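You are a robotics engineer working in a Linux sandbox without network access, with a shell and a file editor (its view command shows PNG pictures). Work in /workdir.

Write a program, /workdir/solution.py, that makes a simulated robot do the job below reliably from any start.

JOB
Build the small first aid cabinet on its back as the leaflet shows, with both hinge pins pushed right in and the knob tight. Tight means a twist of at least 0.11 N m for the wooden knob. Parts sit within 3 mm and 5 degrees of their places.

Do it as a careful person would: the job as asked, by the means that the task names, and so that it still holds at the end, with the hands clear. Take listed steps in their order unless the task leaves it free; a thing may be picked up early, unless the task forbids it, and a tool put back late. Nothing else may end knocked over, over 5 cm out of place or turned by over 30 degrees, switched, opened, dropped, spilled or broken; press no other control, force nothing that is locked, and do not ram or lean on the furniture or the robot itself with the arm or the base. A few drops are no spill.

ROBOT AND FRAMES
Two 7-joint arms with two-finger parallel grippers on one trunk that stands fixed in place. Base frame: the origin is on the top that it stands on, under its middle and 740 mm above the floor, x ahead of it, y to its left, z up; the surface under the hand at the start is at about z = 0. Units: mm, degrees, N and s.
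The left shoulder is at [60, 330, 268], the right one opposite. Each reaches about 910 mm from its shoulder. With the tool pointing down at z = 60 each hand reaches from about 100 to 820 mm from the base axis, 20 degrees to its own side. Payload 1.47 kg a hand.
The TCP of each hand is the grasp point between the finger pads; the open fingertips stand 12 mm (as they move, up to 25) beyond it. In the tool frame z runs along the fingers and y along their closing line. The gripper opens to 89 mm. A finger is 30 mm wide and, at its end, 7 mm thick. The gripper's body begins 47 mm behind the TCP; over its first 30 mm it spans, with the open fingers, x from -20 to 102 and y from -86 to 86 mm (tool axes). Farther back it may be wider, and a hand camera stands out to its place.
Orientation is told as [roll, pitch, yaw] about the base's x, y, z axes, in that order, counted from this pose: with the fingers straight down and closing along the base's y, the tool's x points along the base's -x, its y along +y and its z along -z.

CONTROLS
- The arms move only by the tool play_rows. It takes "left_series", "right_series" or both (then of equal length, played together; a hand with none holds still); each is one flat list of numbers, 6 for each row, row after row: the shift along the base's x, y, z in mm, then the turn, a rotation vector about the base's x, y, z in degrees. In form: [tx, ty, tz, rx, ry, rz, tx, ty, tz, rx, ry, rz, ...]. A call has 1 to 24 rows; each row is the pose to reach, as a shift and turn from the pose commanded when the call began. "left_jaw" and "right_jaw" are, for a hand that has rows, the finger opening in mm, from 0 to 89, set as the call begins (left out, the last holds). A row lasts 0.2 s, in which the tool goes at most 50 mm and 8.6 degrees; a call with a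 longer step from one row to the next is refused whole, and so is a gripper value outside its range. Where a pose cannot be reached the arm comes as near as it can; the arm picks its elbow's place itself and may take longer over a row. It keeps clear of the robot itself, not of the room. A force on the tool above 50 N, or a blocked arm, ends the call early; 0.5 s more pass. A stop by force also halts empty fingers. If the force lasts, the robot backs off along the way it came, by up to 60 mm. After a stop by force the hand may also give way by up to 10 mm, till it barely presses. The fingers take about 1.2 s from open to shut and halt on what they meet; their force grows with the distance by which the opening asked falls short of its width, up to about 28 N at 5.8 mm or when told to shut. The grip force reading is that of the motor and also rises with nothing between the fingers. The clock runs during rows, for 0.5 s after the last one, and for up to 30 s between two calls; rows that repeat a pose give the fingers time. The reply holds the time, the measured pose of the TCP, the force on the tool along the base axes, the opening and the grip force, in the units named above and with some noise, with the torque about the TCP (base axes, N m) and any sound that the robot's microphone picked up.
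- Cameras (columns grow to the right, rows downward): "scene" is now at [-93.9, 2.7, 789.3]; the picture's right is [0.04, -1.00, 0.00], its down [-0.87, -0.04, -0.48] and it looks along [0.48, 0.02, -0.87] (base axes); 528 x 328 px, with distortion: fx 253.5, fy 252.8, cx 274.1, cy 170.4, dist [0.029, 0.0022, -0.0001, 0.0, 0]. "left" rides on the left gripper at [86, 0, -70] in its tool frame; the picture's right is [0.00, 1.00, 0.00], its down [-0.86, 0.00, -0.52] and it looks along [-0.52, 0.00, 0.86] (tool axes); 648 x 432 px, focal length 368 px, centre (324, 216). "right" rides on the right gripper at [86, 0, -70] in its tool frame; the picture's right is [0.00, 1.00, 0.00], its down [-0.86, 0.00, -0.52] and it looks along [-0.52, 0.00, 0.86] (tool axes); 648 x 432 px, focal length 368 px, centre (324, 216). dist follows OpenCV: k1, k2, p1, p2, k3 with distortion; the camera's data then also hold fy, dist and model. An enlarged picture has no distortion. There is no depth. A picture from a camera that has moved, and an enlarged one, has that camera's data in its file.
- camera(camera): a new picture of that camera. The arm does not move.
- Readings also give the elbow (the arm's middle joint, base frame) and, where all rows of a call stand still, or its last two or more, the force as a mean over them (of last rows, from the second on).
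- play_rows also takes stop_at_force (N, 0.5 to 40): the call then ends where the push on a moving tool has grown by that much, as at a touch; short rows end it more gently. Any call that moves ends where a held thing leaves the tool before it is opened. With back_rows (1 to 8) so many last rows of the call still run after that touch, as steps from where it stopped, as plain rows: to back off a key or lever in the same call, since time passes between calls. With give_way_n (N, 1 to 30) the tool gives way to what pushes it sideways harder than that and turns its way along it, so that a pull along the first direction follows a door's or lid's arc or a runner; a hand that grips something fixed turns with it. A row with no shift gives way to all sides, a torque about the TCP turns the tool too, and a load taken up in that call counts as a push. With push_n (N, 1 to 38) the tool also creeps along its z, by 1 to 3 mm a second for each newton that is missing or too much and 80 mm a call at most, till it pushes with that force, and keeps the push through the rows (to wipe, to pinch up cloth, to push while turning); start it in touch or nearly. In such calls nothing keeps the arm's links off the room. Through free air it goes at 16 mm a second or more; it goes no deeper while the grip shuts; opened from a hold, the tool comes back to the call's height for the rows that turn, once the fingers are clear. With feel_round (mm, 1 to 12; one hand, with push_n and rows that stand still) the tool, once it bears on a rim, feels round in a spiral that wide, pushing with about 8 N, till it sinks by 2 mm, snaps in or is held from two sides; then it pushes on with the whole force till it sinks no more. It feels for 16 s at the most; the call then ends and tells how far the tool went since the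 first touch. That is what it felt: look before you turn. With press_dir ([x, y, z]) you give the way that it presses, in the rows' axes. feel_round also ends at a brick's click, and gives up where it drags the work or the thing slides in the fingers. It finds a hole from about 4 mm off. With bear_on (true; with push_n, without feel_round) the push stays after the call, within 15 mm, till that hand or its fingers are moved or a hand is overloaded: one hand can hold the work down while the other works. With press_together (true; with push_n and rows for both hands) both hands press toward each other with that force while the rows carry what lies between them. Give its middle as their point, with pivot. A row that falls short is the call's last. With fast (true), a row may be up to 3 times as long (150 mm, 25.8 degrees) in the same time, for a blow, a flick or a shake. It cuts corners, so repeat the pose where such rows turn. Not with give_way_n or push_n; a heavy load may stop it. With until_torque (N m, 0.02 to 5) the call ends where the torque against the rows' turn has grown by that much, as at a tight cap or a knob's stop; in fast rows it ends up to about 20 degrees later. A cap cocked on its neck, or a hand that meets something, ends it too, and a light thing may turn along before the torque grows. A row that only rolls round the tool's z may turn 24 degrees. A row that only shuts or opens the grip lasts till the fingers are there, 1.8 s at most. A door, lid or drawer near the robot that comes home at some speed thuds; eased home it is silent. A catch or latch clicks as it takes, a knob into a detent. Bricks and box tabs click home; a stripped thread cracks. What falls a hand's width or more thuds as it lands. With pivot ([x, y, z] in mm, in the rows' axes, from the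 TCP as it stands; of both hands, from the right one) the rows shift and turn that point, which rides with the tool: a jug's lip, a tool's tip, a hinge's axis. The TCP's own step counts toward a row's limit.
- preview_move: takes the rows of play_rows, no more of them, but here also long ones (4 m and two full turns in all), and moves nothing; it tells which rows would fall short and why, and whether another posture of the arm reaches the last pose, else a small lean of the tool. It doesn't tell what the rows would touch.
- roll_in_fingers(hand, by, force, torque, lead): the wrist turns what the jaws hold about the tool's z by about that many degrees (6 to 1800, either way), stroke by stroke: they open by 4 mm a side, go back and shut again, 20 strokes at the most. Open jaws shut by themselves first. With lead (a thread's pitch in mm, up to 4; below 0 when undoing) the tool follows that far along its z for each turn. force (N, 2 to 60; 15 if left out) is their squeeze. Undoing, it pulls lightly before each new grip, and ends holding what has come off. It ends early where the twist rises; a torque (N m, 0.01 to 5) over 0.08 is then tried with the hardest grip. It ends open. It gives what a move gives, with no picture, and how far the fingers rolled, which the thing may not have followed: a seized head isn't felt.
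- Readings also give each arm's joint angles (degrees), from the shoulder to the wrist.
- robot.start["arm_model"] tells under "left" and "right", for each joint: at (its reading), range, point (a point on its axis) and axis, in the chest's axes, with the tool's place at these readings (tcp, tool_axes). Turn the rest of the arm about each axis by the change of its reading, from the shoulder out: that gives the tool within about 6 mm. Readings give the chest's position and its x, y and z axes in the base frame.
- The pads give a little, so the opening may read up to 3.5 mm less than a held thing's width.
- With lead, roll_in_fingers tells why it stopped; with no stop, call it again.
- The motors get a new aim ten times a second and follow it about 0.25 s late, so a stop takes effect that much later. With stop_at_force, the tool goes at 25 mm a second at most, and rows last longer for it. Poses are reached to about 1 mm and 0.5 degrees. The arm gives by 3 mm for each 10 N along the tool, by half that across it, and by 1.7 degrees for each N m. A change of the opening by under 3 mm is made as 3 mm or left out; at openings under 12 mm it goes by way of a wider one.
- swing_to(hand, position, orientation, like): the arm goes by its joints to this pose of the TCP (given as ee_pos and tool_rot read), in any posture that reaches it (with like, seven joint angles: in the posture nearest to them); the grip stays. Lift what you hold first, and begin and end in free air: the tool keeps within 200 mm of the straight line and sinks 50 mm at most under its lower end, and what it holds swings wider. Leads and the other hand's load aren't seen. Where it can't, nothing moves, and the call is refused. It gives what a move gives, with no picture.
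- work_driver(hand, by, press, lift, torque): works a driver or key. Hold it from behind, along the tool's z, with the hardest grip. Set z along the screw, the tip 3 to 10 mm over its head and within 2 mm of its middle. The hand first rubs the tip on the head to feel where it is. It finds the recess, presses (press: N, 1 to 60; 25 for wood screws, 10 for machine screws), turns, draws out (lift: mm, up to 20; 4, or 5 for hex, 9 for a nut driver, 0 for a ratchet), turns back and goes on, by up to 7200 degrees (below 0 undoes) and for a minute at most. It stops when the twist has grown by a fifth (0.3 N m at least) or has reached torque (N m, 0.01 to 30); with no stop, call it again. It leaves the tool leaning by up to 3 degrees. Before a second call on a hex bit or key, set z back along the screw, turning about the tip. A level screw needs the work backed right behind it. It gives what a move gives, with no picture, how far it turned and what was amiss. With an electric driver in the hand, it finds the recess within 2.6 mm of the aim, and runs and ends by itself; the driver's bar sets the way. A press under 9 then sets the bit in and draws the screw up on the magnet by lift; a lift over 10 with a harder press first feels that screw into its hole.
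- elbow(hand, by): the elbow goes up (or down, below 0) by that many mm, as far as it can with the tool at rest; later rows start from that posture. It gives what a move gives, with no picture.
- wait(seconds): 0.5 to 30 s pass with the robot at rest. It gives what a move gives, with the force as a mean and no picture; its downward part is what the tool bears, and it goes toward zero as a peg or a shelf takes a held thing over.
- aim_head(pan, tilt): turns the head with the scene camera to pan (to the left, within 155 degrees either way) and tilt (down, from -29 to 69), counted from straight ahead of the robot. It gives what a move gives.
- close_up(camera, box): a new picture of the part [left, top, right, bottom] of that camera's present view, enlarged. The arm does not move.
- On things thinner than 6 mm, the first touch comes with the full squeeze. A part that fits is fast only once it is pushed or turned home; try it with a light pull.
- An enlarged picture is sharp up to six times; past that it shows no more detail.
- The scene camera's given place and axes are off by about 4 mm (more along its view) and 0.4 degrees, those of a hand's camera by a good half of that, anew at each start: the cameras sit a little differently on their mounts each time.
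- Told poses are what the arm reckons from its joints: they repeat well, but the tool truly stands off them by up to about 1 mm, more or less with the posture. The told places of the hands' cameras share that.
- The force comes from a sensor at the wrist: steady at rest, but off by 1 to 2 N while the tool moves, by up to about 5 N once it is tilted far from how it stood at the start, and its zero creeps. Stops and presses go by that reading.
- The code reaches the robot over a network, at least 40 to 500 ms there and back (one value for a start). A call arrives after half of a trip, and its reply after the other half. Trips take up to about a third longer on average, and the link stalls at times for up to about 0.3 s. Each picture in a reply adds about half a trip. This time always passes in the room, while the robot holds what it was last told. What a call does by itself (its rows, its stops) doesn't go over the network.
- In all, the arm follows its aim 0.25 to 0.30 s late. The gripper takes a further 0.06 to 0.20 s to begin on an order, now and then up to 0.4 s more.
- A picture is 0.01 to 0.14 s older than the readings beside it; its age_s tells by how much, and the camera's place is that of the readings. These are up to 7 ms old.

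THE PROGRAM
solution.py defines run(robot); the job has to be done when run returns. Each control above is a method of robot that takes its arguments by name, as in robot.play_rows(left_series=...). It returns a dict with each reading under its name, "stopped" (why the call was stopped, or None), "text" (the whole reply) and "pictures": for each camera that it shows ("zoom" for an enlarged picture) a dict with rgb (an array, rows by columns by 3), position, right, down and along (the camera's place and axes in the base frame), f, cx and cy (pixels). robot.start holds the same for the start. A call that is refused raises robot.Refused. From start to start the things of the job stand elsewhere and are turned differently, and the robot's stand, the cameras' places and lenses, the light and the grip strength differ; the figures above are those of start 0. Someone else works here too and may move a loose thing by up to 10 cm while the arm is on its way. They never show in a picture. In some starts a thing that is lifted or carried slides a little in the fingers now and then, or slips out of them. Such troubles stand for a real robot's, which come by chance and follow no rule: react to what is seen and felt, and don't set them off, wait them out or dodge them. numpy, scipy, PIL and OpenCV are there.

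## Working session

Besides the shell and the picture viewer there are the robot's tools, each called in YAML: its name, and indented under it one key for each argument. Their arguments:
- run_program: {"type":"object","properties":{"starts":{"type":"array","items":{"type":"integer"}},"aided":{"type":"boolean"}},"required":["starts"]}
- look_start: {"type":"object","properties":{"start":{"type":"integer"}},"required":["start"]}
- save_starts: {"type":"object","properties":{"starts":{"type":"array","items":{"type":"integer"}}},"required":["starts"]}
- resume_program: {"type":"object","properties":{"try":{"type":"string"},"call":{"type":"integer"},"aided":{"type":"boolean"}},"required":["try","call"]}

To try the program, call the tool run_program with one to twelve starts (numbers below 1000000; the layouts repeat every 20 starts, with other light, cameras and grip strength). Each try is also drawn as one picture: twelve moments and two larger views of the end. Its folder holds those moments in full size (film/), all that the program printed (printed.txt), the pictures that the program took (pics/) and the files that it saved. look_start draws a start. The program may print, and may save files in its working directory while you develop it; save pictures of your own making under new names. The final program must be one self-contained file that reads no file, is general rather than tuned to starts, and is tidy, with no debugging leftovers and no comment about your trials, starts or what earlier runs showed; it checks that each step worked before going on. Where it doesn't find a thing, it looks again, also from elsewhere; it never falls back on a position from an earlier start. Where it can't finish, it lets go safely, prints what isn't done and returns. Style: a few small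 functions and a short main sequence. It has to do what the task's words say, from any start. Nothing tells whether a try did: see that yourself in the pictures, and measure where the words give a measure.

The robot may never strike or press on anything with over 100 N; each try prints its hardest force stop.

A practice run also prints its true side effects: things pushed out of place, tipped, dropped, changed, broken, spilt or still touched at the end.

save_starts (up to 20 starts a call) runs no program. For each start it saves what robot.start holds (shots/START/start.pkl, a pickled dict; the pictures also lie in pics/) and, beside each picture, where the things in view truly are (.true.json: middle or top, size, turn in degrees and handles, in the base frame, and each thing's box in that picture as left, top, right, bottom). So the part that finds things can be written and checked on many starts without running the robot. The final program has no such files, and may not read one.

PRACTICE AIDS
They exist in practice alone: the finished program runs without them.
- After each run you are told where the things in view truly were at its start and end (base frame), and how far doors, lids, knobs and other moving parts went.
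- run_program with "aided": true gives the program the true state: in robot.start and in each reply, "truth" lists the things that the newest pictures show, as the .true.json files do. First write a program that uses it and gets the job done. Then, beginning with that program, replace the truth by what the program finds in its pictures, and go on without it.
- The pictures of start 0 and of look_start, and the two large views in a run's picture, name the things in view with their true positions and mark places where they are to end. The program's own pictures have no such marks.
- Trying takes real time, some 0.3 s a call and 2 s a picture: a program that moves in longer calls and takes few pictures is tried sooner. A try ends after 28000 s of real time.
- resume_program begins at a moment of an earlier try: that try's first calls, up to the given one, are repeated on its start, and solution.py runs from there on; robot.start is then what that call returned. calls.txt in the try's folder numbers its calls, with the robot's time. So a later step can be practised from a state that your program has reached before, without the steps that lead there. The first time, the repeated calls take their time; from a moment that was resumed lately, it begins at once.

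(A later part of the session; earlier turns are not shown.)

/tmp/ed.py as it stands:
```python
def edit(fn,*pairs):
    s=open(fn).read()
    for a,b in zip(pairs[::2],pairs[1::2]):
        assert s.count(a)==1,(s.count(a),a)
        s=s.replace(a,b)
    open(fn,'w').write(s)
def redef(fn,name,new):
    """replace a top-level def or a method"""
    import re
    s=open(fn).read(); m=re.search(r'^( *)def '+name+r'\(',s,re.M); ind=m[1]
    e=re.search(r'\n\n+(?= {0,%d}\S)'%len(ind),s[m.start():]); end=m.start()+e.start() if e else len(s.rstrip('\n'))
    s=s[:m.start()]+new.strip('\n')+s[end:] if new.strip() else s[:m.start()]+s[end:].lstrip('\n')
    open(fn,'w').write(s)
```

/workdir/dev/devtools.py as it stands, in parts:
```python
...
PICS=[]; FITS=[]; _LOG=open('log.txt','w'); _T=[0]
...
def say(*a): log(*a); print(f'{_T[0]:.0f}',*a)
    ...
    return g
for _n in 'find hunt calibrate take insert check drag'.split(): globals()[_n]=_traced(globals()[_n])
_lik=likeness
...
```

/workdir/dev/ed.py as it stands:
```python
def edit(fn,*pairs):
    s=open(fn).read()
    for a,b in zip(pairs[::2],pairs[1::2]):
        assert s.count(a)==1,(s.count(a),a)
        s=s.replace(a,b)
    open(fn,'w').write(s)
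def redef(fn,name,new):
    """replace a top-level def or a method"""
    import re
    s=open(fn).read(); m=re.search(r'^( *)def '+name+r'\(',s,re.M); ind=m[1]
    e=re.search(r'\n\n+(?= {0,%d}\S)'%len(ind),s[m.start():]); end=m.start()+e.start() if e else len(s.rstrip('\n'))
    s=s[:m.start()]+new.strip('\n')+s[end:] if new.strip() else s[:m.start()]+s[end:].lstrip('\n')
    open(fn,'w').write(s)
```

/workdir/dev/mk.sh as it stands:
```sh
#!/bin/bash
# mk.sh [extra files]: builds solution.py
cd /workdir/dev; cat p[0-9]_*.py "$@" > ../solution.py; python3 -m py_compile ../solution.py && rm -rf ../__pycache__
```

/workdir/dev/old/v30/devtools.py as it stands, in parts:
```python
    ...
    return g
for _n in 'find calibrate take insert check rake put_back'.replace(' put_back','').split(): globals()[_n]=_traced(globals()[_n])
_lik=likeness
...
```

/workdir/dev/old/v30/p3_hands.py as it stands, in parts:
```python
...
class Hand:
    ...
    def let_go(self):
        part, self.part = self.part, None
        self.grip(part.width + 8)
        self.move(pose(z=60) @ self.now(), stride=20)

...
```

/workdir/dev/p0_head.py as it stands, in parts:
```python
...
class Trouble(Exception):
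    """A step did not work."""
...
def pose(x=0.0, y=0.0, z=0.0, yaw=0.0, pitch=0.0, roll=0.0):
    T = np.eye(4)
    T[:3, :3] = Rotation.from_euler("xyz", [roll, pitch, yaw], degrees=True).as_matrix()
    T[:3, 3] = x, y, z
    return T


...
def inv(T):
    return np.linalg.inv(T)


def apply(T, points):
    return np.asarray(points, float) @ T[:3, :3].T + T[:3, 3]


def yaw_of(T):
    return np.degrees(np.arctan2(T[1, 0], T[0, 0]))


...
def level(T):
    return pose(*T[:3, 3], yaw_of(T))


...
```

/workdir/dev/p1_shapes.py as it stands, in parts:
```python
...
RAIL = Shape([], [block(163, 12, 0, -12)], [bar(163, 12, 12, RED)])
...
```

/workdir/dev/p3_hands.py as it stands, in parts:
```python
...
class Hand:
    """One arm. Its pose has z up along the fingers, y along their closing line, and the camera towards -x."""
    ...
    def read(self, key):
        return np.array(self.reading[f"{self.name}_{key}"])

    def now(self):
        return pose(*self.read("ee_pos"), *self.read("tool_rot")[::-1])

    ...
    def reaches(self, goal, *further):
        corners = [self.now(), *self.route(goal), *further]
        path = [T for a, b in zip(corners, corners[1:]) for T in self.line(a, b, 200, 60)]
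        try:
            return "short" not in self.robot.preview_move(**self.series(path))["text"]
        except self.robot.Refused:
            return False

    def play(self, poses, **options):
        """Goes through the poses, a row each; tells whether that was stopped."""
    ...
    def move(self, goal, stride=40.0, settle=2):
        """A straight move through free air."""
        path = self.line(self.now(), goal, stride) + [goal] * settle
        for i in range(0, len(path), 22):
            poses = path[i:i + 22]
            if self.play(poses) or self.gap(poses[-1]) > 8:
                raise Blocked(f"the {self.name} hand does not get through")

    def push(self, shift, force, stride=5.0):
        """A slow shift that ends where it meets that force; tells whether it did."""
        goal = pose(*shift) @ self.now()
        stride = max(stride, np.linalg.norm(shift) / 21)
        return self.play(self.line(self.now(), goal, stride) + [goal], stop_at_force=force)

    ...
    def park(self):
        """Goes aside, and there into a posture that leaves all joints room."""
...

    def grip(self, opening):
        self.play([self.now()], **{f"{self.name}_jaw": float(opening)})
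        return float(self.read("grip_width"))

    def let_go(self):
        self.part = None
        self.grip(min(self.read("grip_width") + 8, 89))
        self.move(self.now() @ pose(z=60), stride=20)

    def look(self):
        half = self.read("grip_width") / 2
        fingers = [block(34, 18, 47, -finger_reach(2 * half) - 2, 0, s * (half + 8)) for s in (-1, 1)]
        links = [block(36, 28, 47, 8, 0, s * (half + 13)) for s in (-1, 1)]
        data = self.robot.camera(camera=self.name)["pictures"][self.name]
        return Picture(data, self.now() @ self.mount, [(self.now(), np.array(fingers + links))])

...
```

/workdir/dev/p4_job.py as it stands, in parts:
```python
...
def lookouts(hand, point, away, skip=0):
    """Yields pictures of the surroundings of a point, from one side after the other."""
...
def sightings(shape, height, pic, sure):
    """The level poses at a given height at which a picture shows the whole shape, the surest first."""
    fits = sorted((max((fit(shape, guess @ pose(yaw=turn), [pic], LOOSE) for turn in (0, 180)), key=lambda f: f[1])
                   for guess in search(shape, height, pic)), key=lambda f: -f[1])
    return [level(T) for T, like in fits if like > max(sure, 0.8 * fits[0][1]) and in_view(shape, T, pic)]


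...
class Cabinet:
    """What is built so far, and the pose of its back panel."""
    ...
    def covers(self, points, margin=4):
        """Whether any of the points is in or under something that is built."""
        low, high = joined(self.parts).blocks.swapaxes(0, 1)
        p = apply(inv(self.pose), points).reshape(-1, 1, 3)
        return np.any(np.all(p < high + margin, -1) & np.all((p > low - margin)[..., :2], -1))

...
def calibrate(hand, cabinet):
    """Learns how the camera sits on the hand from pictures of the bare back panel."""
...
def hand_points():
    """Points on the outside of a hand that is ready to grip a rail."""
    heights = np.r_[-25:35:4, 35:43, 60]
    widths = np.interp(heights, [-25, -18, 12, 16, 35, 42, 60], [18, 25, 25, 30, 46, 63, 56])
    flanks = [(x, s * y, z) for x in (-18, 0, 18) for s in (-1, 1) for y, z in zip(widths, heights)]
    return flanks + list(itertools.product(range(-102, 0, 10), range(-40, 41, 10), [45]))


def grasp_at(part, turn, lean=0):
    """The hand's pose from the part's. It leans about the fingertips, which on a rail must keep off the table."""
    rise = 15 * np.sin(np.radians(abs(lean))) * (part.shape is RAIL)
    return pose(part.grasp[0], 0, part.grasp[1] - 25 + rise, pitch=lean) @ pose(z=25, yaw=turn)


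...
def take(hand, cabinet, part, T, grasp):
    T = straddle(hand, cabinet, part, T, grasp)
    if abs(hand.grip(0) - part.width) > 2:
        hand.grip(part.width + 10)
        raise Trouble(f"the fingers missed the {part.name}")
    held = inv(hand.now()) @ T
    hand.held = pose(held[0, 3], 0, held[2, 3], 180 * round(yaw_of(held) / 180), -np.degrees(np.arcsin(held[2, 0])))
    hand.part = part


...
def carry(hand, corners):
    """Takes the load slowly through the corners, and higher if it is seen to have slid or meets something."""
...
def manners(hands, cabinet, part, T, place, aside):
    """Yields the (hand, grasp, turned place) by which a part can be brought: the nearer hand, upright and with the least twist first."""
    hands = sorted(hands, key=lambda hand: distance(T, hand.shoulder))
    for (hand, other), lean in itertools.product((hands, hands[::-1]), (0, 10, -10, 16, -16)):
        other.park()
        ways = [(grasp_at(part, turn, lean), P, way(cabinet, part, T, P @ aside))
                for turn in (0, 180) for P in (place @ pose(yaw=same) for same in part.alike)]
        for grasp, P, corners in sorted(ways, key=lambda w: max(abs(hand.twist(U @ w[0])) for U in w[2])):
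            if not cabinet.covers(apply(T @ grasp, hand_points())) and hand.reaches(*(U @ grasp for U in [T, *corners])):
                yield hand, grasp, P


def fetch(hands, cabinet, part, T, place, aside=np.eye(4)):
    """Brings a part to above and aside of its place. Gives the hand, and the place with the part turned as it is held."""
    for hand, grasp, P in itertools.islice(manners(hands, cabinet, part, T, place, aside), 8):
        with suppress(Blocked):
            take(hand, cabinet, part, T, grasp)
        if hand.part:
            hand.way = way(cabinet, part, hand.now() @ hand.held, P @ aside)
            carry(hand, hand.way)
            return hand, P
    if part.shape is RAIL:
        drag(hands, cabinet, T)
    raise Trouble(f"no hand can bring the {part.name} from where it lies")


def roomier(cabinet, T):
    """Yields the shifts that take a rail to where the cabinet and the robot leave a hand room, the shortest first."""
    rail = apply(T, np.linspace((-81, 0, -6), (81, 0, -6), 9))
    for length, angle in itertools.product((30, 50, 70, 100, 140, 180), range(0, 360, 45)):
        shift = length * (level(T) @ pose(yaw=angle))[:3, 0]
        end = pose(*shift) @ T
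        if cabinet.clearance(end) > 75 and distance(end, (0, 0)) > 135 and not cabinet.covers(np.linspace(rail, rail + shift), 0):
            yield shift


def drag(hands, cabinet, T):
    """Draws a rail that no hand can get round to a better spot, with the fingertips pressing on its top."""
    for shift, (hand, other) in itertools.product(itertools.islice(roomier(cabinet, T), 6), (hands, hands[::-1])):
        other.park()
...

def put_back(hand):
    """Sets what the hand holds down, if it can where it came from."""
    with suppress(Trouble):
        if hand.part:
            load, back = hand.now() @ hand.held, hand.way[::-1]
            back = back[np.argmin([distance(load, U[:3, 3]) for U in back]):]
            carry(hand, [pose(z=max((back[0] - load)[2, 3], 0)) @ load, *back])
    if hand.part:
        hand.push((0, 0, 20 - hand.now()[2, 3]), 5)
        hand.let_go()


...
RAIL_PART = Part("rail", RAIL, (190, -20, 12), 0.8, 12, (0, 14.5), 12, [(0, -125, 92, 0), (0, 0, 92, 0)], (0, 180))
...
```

```bash
cd /workdir/dev; cat > /tmp/e.py <<'EOF'
from ed import *
s=open('p4_job.py').read(); a=s.index('def roomier('); b=s.index('def put_back(')
open('old/drag.py','w').write(s[a:b]); open('p4_job.py','w').write(s[:a]+s[b:])
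redef('p4_job.py','grasp_at','''def grasp_at(part, turn, pitch=0, roll=0):
    """The hand's pose from the part's. It leans about the fingertips, which on a rail must keep off the table."""
    rise = np.sin(np.radians(np.abs([pitch, roll]))) @ (15, 11) * (part.shape is RAIL)
    return pose(part.grasp[0], 0, part.grasp[1] - 25 + rise, 0, pitch, roll) @ pose(z=25, yaw=turn)
''')
edit('p4_job.py','''    if part.shape is RAIL:
        drag(hands, cabinet, T)
''','','''    for (hand, other), lean in itertools.product((hands, hands[::-1]), (0, 10, -10, 16, -16)):
        other.park()
        ways = [(grasp_at(part, turn, lean), P,''','''    rolls = (0, 8, -8, 13, -13, 17, -17, 21, -21, 25, -25) if part.shape is RAIL else (0,)
    for roll, (hand, other), pitch in itertools.product(rolls, (hands, hands[::-1]), (0, 10, -10, 16, -16)):
        other.park()
        ways = [(grasp_at(part, turn, pitch, roll), P,''',
'''    if abs(hand.grip(0) - part.width) > 2:''','''    if abs(hand.grip(0, T @ grasp) - part.width) > 2:''',
'''-np.degrees(np.arcsin(held[2, 0])))''','''-np.degrees(np.arcsin(held[2, 0])))''')
edit('p3_hands.py','''    def grip(self, opening):
        self.play([self.now()], ''','''    def grip(self, opening, at=None):
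        self.play([self.now() if at is None else at], ''')
edit('devtools.py','check drag','check')
EOF
python3 /tmp/e.py
cat > x6.py <<'EOF'

def _run(robot):
    left, right = Hand(robot, "left"), Hand(robot, "right"); hands=(right,left); cabinet=Cabinet()
    left.park(); right.park(); calibrate(right,cabinet); hand=right; part=RAIL_PART
    for roll in (8,13,17,21,25,29,33,17,21,25):
        for pic in lookouts(right,RAIL_PART.area,420):
            found=sightings(RAIL,12,pic,.8); break
        T=min(found,key=cabinet.clearance); T=T@pose(yaw=180*(yaw_of(T)>0))
        try:
            take(hand,cabinet,part,T,grasp_at(part,0,0,roll))
            w=hand.read('grip_width'); z=hand.now()[2,3]
            carry(hand,[pose(z=80)@T]); hand.look()
            x=min((x for x in PICS[-1]['truth'] if 'rail' in x['name']),key=lambda x:-x['centre'][2])
            say('roll',roll,'w',w,'z',z,'held',hand.held[:3,3],'inhand',apply(inv(hand.now()),x['centre']),x['tilt'])
            hand.push((0,0,-85),3); hand.let_go()
        except Trouble: hand.move(hand.now()@pose(z=60))
    right.park(); left.park()
EOF
./mk.sh devtools.py x6.py
```

```text
(no output)
```

run_program:
  starts: [29,20]
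  aided: true

```text
start 29: the program ran to its end; ended at 356 s after 229 calls; force stops 0; side effects: none; picture: runs/039_start29/film.png
truly, at the start (base frame, mm): cabinet back panel middle [367.0, 45.0, 6.0], turned -88.0 degrees; hinge side middle [339.0, 307.0, 47.0], turned 168.0 degrees; plain side middle [328.0, 257.0, 41.0], turned 168.0 degrees; end board middle [373.0, 472.0, 46.0], turned -102.0 degrees; grooved shelf middle [355.0, 386.0, 42.0], turned -102.0 degrees; end board middle [364.0, 429.0, 46.0], turned -102.0 degrees; grooved shelf middle [346.0, 343.0, 42.0], turned -102.0 degrees; divider middle [367.0, -418.0, 30.0], turned -13.0 degrees; guard rail middle [141.0, 31.0, 6.0], turned 10.0 degrees; guard rail middle [193.0, -109.0, 6.0], turned 2.0 degrees; guard rail middle [239.0, 28.0, 6.0], turned 4.0 degrees; glazed cabinet door middle [360.0, -238.0, 30.0], turned 180.0 degrees; hinge pin middle [231.0, -387.0, 13.0], turned -103.0 degrees; hinge pin middle [275.0, -397.0, 13.0], turned -103.0 degrees; wooden knob middle [496.0, -374.0, 15.0], turned -109.0 degrees; leaflet middle [633.0, 37.0, 133.0], turned -90.0 degrees
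truly, at the end (base frame, mm): cabinet back panel middle [367.0, 45.0, 6.0], turned -88.0 degrees; hinge side middle [339.0, 307.0, 47.0], turned 168.0 degrees; plain side middle [328.0, 257.0, 41.0], turned 168.0 degrees; end board middle [373.0, 472.0, 46.0], turned -102.0 degrees; grooved shelf middle [355.0, 386.0, 42.0], turned -102.0 degrees; end board middle [364.0, 429.0, 46.0], turned -102.0 degrees; grooved shelf middle [346.0, 343.0, 42.0], turned -102.0 degrees; divider middle [367.0, -418.0, 30.0], turned -13.0 degrees; guard rail middle [141.0, 31.0, 6.0], turned 10.0 degrees; guard rail middle [193.0, -109.0, 6.0], turned 2.0 degrees; guard rail middle [199.0, 74.0, 6.0], turned 4.0 degrees; glazed cabinet door middle [360.0, -238.0, 30.0], turned 180.0 degrees; hinge pin middle [275.0, -397.0, 13.0], turned -103.0 degrees; wooden knob middle [496.0, -374.0, 15.0], turned -109.0 degrees; red knob middle [305.0, 565.0, 16.0], turned -90.0 degrees; pin block middle [314.0, -406.0, 8.0], turned -103.0 degrees
72 roll 8 w 12.1 z 27.3 held [ -0.65   0.   -15.78] inhand [ -0.21  -0.22 -21.  ] 2
103 roll 13 w 12.1 z 28.6 held [ -0.33   0.   -17.42] inhand [  0.25   0.22 -22.1 ] 1
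137 roll 17 w 12.1 z 28.7 held [  0.08   0.   -18.25] inhand [ -0.35  -0.37 -22.2 ] 1
170 roll 21 w 13.3 z 29.6 held [  0.33   0.   -19.69] inhand [  0.4   -0.13 -25.9 ] 11
204 roll 25 w 13.6 z 29.6 held [ -0.04   0.   -20.11] inhand [  0.52  -0.47 -26.1 ] 13
233 TROUBLE the fingers missed the rail
258 TROUBLE the fingers missed the rail
284 roll 17 w 12.8 z 29.7 held [  0.16   0.   -18.97] inhand [  0.6    0.27 -24.5 ] 82
314 roll 21 w 12.8 z 29.6 held [  1.01   0.   -19.69] inhand [  0.43   0.37 -25.  ] 79
343 TROUBLE the fingers missed the rail
end 354.3 35 pics

start 20: the program ran to its end; ended at 364 s after 244 calls; force stops 0; side effects: none; picture: runs/039_start20/film.png
truly, at the start (base frame, mm): cabinet back panel middle [387.0, 39.0, 6.0], turned -91.0 degrees; hinge side middle [363.0, 278.0, 47.0], turned -169.0 degrees; plain side middle [372.0, 228.0, 41.0], turned -169.0 degrees; end board middle [331.0, 444.0, 46.0], turned -79.0 degrees; grooved shelf middle [348.0, 358.0, 42.0], turned -79.0 degrees; end board middle [339.0, 401.0, 46.0], turned -79.0 degrees; grooved shelf middle [356.0, 314.0, 42.0], turned -79.0 degrees; divider middle [341.0, -396.0, 30.0], turned 6.0 degrees; guard rail middle [178.0, 117.0, 6.0], turned -2.0 degrees; guard rail middle [135.0, -24.0, 6.0], turned -3.0 degrees; guard rail middle [265.0, 73.0, 6.0], turned -1.0 degrees; glazed cabinet door middle [360.0, -238.0, 30.0], turned 180.0 degrees; hinge pin middle [202.0, -409.0, 13.0], turned -84.0 degrees; hinge pin middle [247.0, -405.0, 13.0], turned -84.0 degrees; wooden knob middle [587.0, -291.0, 15.0], turned -122.0 degrees; leaflet middle [629.0, 20.0, 133.0], turned -90.0 degrees
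truly, at the end (base frame, mm): cabinet back panel middle [387.0, 39.0, 6.0], turned -91.0 degrees; hinge side middle [363.0, 278.0, 47.0], turned -169.0 degrees; plain side middle [372.0, 228.0, 41.0], turned -169.0 degrees; end board middle [331.0, 444.0, 46.0], turned -79.0 degrees; grooved shelf middle [348.0, 358.0, 42.0], turned -79.0 degrees; end board middle [339.0, 401.0, 46.0], turned -79.0 degrees; grooved shelf middle [356.0, 314.0, 42.0], turned -79.0 degrees; divider middle [341.0, -396.0, 30.0], turned 6.0 degrees; guard rail middle [178.0, 117.0, 6.0], turned -2.0 degrees; guard rail middle [135.0, -24.0, 6.0], turned -3.0 degrees; guard rail middle [271.0, 90.0, 6.0], turned -4.0 degrees; glazed cabinet door middle [360.0, -238.0, 30.0], turned 180.0 degrees; hinge pin middle [202.0, -409.0, 13.0], turned -84.0 degrees; hinge pin middle [247.0, -405.0, 13.0], turned -84.0 degrees; wooden knob middle [587.0, -291.0, 15.0], turned -122.0 degrees; red knob middle [305.0, 565.0, 16.0], turned -90.0 degrees
69 roll 8 w 12.0 z 27.7 held [  0.23   0.   -16.16] inhand [ -1.28  -0.57 -21.2 ] 0
98 roll 13 w 12.0 z 28.6 held [ -0.88   0.   -17.39] inhand [ -3.44  -0.45 -21.81] 0
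126 TROUBLE the rail slipped out of the fingers
156 roll 21 w 13.2 z 29.6 held [ -0.24   0.   -19.76] inhand [ -3.04  -0.87 -26.  ] 7
188 roll 25 w 13.2 z 30.0 held [ -0.41   0.   -21.04] inhand [ -2.49  -1.16 -26.7 ] 16
217 TROUBLE the fingers missed the rail
244 TROUBLE the fingers missed the rail
273 roll 17 w 12.8 z 29.6 held [  0.15   0.   -19.18] inhand [ -1.47  -0.63 -24.5 ] 79
307 roll 21 w 13.2 z 29.3 held [  0.18   0.   -19.51] inhand [ -2.44  -1.05 -25.3 ] 76
343 roll 25 w 12.8 z 29.7 held [  0.1    0.   -20.93] inhand [ -1.39  -1.19 -25.2 ] 71
end 359.2 35 pics
```

```bash
cd /workdir/dev; W=200 ./lg 39 29 50 260 "touch=6|jaw.: 0.0" | cut -c1-200
```

```text
 66.3 r n=12 touch=6 goal [236.16 28.75 27.84 8.1 -0.3 -86.] err [-0.02 0.27 -0.48 -0. -0. -0.] F [0. 0.3 0.] M [-0.03 0.01 -0.01] w 21.6 q7 -9.7 STOP12 by as much as was asked; the commanded pose now
 67.7 r n=1 {'right_jaw': 0.0} goal [235.78 28.08 27.68 8.03 -0. -85.86] err [0.56 -0.37 -0.33 0.07 -0.32 -0.1] F [0. 0.1 -0.2] M [-0.01 0. -0.01] w 12.1 q7 -9.6 
 96.7 r n=12 touch=6 goal [234.45 27.67 28.51 13.3 0.1 -86.] err [-0.16 0.87 -0.53 -0. 0. -0.] F [0.3 0.5 0.4] M [-0.06 0.05 -0.02] w 21.2 q7 7.5 STOP12 by as much as was asked; the commanded pose now
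 98.0 r n=1 {'right_jaw': 0.0} goal [234.47 28.18 28.4 13.01 -0.01 -85.93] err [0.36 -0.15 0.24 -0.21 0.11 0.] F [0.2 0.6 1.1] M [-0.05 0.03 -0.01] w 12.1 q7 6.3 
 130.5 r n=13 touch=6 goal [232.95 27.92 28.61 16.7 0.4 -85.9] err [1.24 0.46 0.28 -0. -0. -0.] F [0.4 0.7 0.5] M [-0.07 0.01 -0.02] w 21.6 q7 17.0 STOP13 by as much as was asked; the commanded pose n
 131.8 r n=1 {'right_jaw': 0.0} goal [233.51 27.98 28.64 17.01 -0. -86.01] err [-0.06 -0.57 0.23 -0.31 0.04 0.1] F [-0.3 0.6 1.6] M [-0.03 0.02 -0.04] w 12.1 q7 16.8 
 163.9 r n=13 touch=6 goal [232.58 28.31 28.06 21. -0.1 -86.1] err [-0.03 -0.11 1.59 0. 0.04 0.09] F [0.2 0.2 0.6] M [-0.03 0.02 -0.02] w 21.6 q7 29.7 STOP13 by as much as was asked; the commanded pos
 165.3 r n=1 {'right_jaw': 0.0} goal [232.84 28.5 28.77 21.01 -0. -86.18] err [-0.3 0.19 0.82 -0.01 0.07 0.17] F [-0.8 -0.4 4.3] M [-0.05 0. -0.02] w 13.3 q7 29.7 
 199.0 r n=13 touch=6 goal [231.71 28.53 29.26 24.9 0.1 -86.6] err [-0.35 0.55 0.45 -0.1 -0.09 0.04] F [0.4 0.2 1.] M [-0.08 0.09 -0.04] w 21.9 q7 32.1 
 199.8 r n=1 {'right_jaw': 0.0} goal [231.97 29.05 28.79 25.01 -0.01 -86.45] err [-0. 1. 0.42 -0.11 -0.1 -0.23] F [-0.5 -0.9 3.9] M [-0.08 -0.05 -0.04] w 13.6 q7 32.3 
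 229.6 r n=13 touch=6 goal [230.72 27.51 29. 28.8 0.1 -86.3] err [-0.16 0.91 0.64 0.4 -0.09 0.05] F [0.2 0.8 0.7] M [-0.1 0.03 -0.06] w 21.9 q7 41.2 STOP13 by as much as was asked; the commanded pose 
 231.4 r n=1 {'right_jaw': 0.0} goal [230.35 27.91 28.68 29.01 -0.01 -86.31] err [-1.16 1.63 4.95 0.59 0.19 0.13] F [0. 0. 2.7] M [-0.14 -0.01 -0.07] w 0.0 q7 41.0 stopped in row 1 (right hand): the h
 254.8 r n=12 touch=6 goal [224.89 27.79 28.18 33. 0.3 -86.2] err [-0.49 0.15 2.19 0. -0.05 -0.08] F [0.8 0.8 0.4] M [-0.1 -0.01 -0.07] w 21.6 q7 48.0 STOP12 by as much as was asked; the commanded pos
 256.1 r n=1 {'right_jaw': 0.0} goal [224.06 28.46 28.41 33.01 -0. -86.18] err [-1.56 0.26 3.64 0.19 -0.01 -0.02] F [-2. -0.1 8.4] M [-0.1 -0.07 -0.09] w 0.0 q7 47.6 
```

```bash
cd /workdir/dev; cat > /tmp/e.py <<'EOF'
from ed import *
edit('p4_job.py','''    rolls = (0, 8, -8, 13, -13, 17, -17, 21, -21, 25, -25) if part.shape is RAIL else (0,)
    for roll, (hand, other), pitch in itertools.product(rolls, (hands, hands[::-1]), (0, 10, -10, 16, -16)):
''','''    rolls = (0, 8, -8) if part.shape is RAIL else (0,)
    for roll, (hand, other), pitch in itertools.product(rolls, (hands, hands[::-1]), (0, 10, -10, 16, -16)):
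''','''            return hand, P
    raise Trouble(f"no hand can bring the {part.name} from where it lies")
''','''            return hand, P
    if part.shape is RAIL:
        rake(hands, cabinet, part, T)
    raise Trouble(f"no hand can bring the {part.name} from where it lies")


def rake(hands, cabinet, part, T):
    """Slides a rail away from the cabinet or the robot, with a hand that leans too far sideways to carry it."""
    for angle, stroke, (hand, other) in itertools.product((13, 17, 21, 25, 28), (35, 15), (hands, hands[::-1])):
        other.park()
        for side, turn in itertools.product((1, -1), (0, 180)):
            grasp, shift = grasp_at(part, turn, roll=side * angle), -side * stroke * level(T)[:3, 1]
            end = pose(*shift) @ T @ grasp
            if not cabinet.covers(apply(T @ grasp, hand_points())) and hand.reaches(T @ grasp, end, pose(z=160) @ end):
                with suppress(Blocked):
                    take(hand, cabinet, part, T, grasp)
                    hand.push(shift, 8)
                    return hand.let_go()
''')
edit('devtools.py','insert check','insert check rake')
EOF
python3 /tmp/e.py; grep -n "def let_go" -A5 p3_hands.py;  ./mk.sh devtools.py
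```

```text
147:    def let_go(self):
148-        self.part = None
149-        self.grip(min(self.read("grip_width") + 8, 89))
150-        self.move(self.now() @ pose(z=60), stride=20)
151-
152-    def look(self):
```

```bash
cd /workdir/dev; cat > /tmp/e.py <<'EOF'
from ed import *
edit('p3_hands.py','self.move(self.now() @ pose(z=60), stride=20)','self.move(pose(z=60) @ self.now(), stride=20)')
EOF
python3 /tmp/e.py; ./mk.sh devtools.py; cat v.py rv.py; W=170 ./lg 35 20 1640 2000 "PIC|FIT (hunt|stra)|TROUBLE" | head -60
```

```text
from rv import *
# v.py run:start:n ... [k]
ims=[]; k=float(os.environ.get('K',1))
for a in sys.argv[1:]:
    run,s,n=a.split(':'); P,D=loadr(int(run),s); n=int(n); p=P[n]
    im=Image.fromarray(p.rgb.astype(np.uint8)).resize((int(648*k),int(432*k)),Image.BICUBIC)
    if not os.environ.get('RAW'):
      for f in D['fits']:
        if f['n']==n: im=overlay(p,shape_of(D,f),f['T'],f['screens'],k=k,im=im)
    ImageDraw.Draw(im).text((5,5),a,fill='yellow'); ims.append(im)
mont(ims,int(os.environ.get('C',3)))
from off import *
def loadr(run,start=None):
    r=glob.glob(f'{HERE}/../runs/{run:03d}_start{"*" if start is None else start}')[0]; D=pickle.load(open(r+'/dump.pkl','rb'))
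    files=sorted((f for f in glob.glob(r+'/pics/*.png') if not os.path.basename(f).startswith('000_')),key=lambda f:int(os.path.basename(f).split('_')[0]))
    files=files[len(files)-len(D['pics']):]
    class L:
        def __getitem__(s,i):
            d=dict(D['pics'][i]); d['rgb']=np.array(Image.open(files[i]).convert('RGB'))
            p=Picture(d,d['camera'],d['screens']); p.__dict__.update({k:d[k] for k in ('tool','hand','t','truth','held','part')}); p.n=i; return p
        def __len__(s): return len(files)
    return L(),D
def shape_of(D,f):
    return joined([(globals()[s],p) for s,p in D['parts'][:f['built']]]) if f['shape']=='joined' else globals()[f['shape']]
def show(run,start,ns,cols=3,k=1.5,out='a'):
    P,D=loadr(run,start); ims=[]
    for n in ns:
        p=P[n]; im=Image.fromarray(p.rgb.astype(np.uint8)).resize((int(648*k),int(432*k)),Image.BICUBIC)
        for f in D['fits']:
            if f['n']==n: im=overlay(p,shape_of(D,f),f['T'],f['screens'],k=k,im=im)
        ImageDraw.Draw(im).text((5,5),str(n),fill='yellow'); ims.append(im)
    mont(ims,cols,out)
if __name__=='__main__':
    ns=[int(x) for x in sys.argv[3].split(',')]
    show(int(sys.argv[1]),sys.argv[2],ns,2 if len(ns)<5 else 3,1.4 if len(ns)<5 else 1)
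 1646.0 PIC 169 right [355.1 207.5 183.7 0.1 0. -91.7]
 1648.0 PIC 170 right [235.4 211.5 183.7 0.1 0. -91.7]
 1648.0 TROUBLE the hinge pin is not in its place
 1664.0 PIC 171 right [385.7 58.2 405.9 0. 21.1 -90.1]
 1673.7 PIC 172 right [291.8 288.4 214.7 -0.3 21.3 -90.]
 1682.3 PIC 173 right [239.9 165. 167.1 0. 21.3 -180.]
 1682.3 FIT hunt PIN pic 173 moved [-1.69 0.79 -4.84 0.02 -4.68 2.86] like 0.50 -> [249.9 162.13 4.61 -0.14 -6.12 123.37]
 1687.8 PIC 174 right [247.5 43.9 166.4 -0. 20.9 -90.]
 1687.8 FIT hunt PIN pic 174 moved [-1.22 0.53 -2.95 0.05 12.51 7.37] like 0.49 -> [249.91 162.62 6.51 0.7 11.04 127.96]
 1693.2 PIC 175 right [396.4 186.5 215.8 0.2 21.1 180.]
 1700.3 PIC 176 right [376.2 -16.4 202.5 0. 21.1 -180.]
 1700.3 FIT hunt PIN pic 176 moved [-0.89 0.5 -0.6 -0. -0.72 -1.52] like 0.01 -> [386.17 -17.45 43.7 -0.01 -0.2 -106.21]
 1704.9 PIC 177 right [383.8 -138.7 202.2 0. 20.5 -90.2]
 1704.9 FIT hunt PIN pic 177 moved [-1.15 -4.91 1.76 0. -0.19 1.52] like 0.00 -> [380.99 -15.83 46.06 0.01 0.33 -103.17]
 1708.9 PIC 178 right [207.3 180.3 216.1 -0.4 21. -135.1]
 1716.4 PIC 179 right [240.7 159.6 149.6 0. 20.8 179.9]
 1716.4 FIT hunt PIN pic 179 moved [3.45 -1.97 10.46 -0.14 -18.61 1.53] like 0.56 -> [250.5 162.73 2.45 -0.47 -20.51 125.41]
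 1724.1 TROUBLE no hand can bring the hinge pin from where it lies
 1732.7 PIC 180 right [386.2 57.2 405.5 -0.1 20.8 -90.]
 1742.8 PIC 181 right [395.7 186.5 215.9 -0.2 20.9 -179.8]
 1749.6 PIC 182 right [294.6 147.4 256.6 0.1 21.1 -179.9]
 1749.6 FIT hunt PIN pic 182 moved [-2.67 6.15 -8.85 -0.01 3.34 2.55] like 0.58 -> [298.5 143.53 89.59 0.05 1.05 90.28]
 1754.7 TROUBLE no hand can bring the hinge pin from where it lies
 1763.3 PIC 183 right [386.7 57.5 404.7 0.2 21.2 -89.9]
 1771.7 PIC 184 right [206.6 181. 215.7 0.3 21. -134.8]
 1778.4 PIC 185 right [296.7 136.2 180.2 -0.3 21. -179.9]
 1778.4 FIT hunt PIN pic 185 moved [-0.09 -0.03 -0.15 0. -0.13 0.01] like 0.00 -> [305.75 134.87 22.01 -0. 0.12 -95.72]
 1783.8 PIC 186 right [304.3 14.5 180. -0.2 20.7 -90.3]
 1783.8 FIT hunt PIN pic 186 moved [-0.52 -0.83 -0.23 -0.01 0.18 3.53] like 0.55 -> [305. 135.38 21.93 0.01 0.43 -92.2]
 1788.9 TROUBLE no hand can bring the hinge pin from where it lies
 1794.3 PIC 187 right [387.9 57. 404.4 -0.2 21. -89.8]
 1802.4 PIC 188 right [367.8 20.6 215.7 0.3 21. -135.]
 1809.8 PIC 189 right [236.2 182.5 160.7 0. 20.7 -179.9]
 1809.8 FIT hunt PIN pic 189 moved [2.86 2.57 5.82 -0.06 12.87 8.81] like 0.31 -> [247.68 178.1 9.23 -0.23 4.39 -89.15]
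 1815.2 PIC 190 right [243.9 60.6 159.9 0.4 20.7 -89.9]
 1815.2 FIT hunt PIN pic 190 moved [5.54 0.05 -9.47 0.08 -61.47 -2.44] like 0.51 -> [244.54 173.58 -5.51 4.89 -69.89 -104.27]
 1821.1 PIC 191 right [367. 340.3 215.7 -0.3 21. -135.4]
 1828.1 PIC 192 right [286. -33.7 216.5 0.3 20.9 -179.8]
 1833.8 PIC 193 right [279.9 -101.9 231. 0. 20.9 179.8]
 1833.8 FIT hunt PIN pic 193 moved [-5.52 -0.44 12.13 -0.2 8.02 10.31] like 0.45 -> [289.82 -99.3 86.18 1.71 13.45 -94.15]
 1838.4 PIC 194 right [287.3 -223.5 231.1 0.5 21. -90.2]
 1838.4 FIT hunt PIN pic 194 moved [-6.34 -2.21 14.85 0.17 18.16 17.51] like 0.46 -> [288.24 -98.31 88.96 5.08 23.09 -85.88]
 1842.6 PIC 195 right [292.2 176.4 215.9 0.3 21.2 -89.8]
 1848.5 PIC 196 right [295.1 46.9 248.3 -0.1 20.6 -90.]
 1848.5 FIT hunt PIN pic 196 moved [-1.68 1.24 -2.4 -0.02 -6.52 5.54] like 0.53 -> [295.74 164.85 88.26 -0.6 -10.27 94.66]
 1852.8 PIC 197 right [295.4 266.3 248.3 -0.1 21.3 -90.1]
 1852.8 FIT hunt PIN pic 197 moved [-4.18 0.75 -4.09 -0.01 13.41 3.98] like 0.15 -> [296.18 162.45 86.41 0.3 9.63 93.07]
 1857.4 PIC 198 right [286.1 185.7 214.8 0.1 20.9 -179.7]
 1863.3 PIC 199 right [236. 163.8 148.2 0.1 20.9 179.8]
 1863.3 FIT hunt PIN pic 199 moved [-1.08 -2.35 6.6 0.01 -2.85 -3.48] like 0.53 -> [248.54 162.33 -2.99 0.19 -4.52 125.8]
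 1869.1 PIC 200 right [244.2 41.5 148.7 0.1 20.9 -90.2]
 1869.1 FIT hunt PIN pic 200 moved [-1.24 -3.6 11.76 -0. -7.71 -2.89] like 0.57 -> [249.71 162.87 2.17 0.28 -9.38 126.37]
 1891.0 PIC 201 left [226.5 195.3 90. -0.3 -0.5 -53.3]
 1891.0 FIT straddle PIN pic 201 moved [-4.06 1.67 0.04 -0. -0. -2.97] like 0.47 -> [250.75 158.65 1.55 0.77 -9.36 123.36]
 1927.1 PIC 202 left [294.7 217. 143. 0.3 -10.2 -91.3]
 1933.5 PIC 203 left [295. 240.7 105.2 0. -10.2 -90.8]
 1935.1 PIC 204 left [294.7 236.6 105.3 0. -10.2 -90.9]
 1936.5 PIC 205 left [295. 235.1 105.2 0. -10.2 -90.8]
 1945.5 PIC 206 left [293.8 215.5 142.7 0.5 -10.1 -91.3]
 1951.7 PIC 207 left [295.5 240.9 106.5 0.3 -10.2 -90.8]
```

```bash
cd /workdir/dev; RAW=1 python3 v.py 35:20:172 35:20:173 35:20:174 35:20:201 35:20:182 35:20:186
```

```text
(no output)
```

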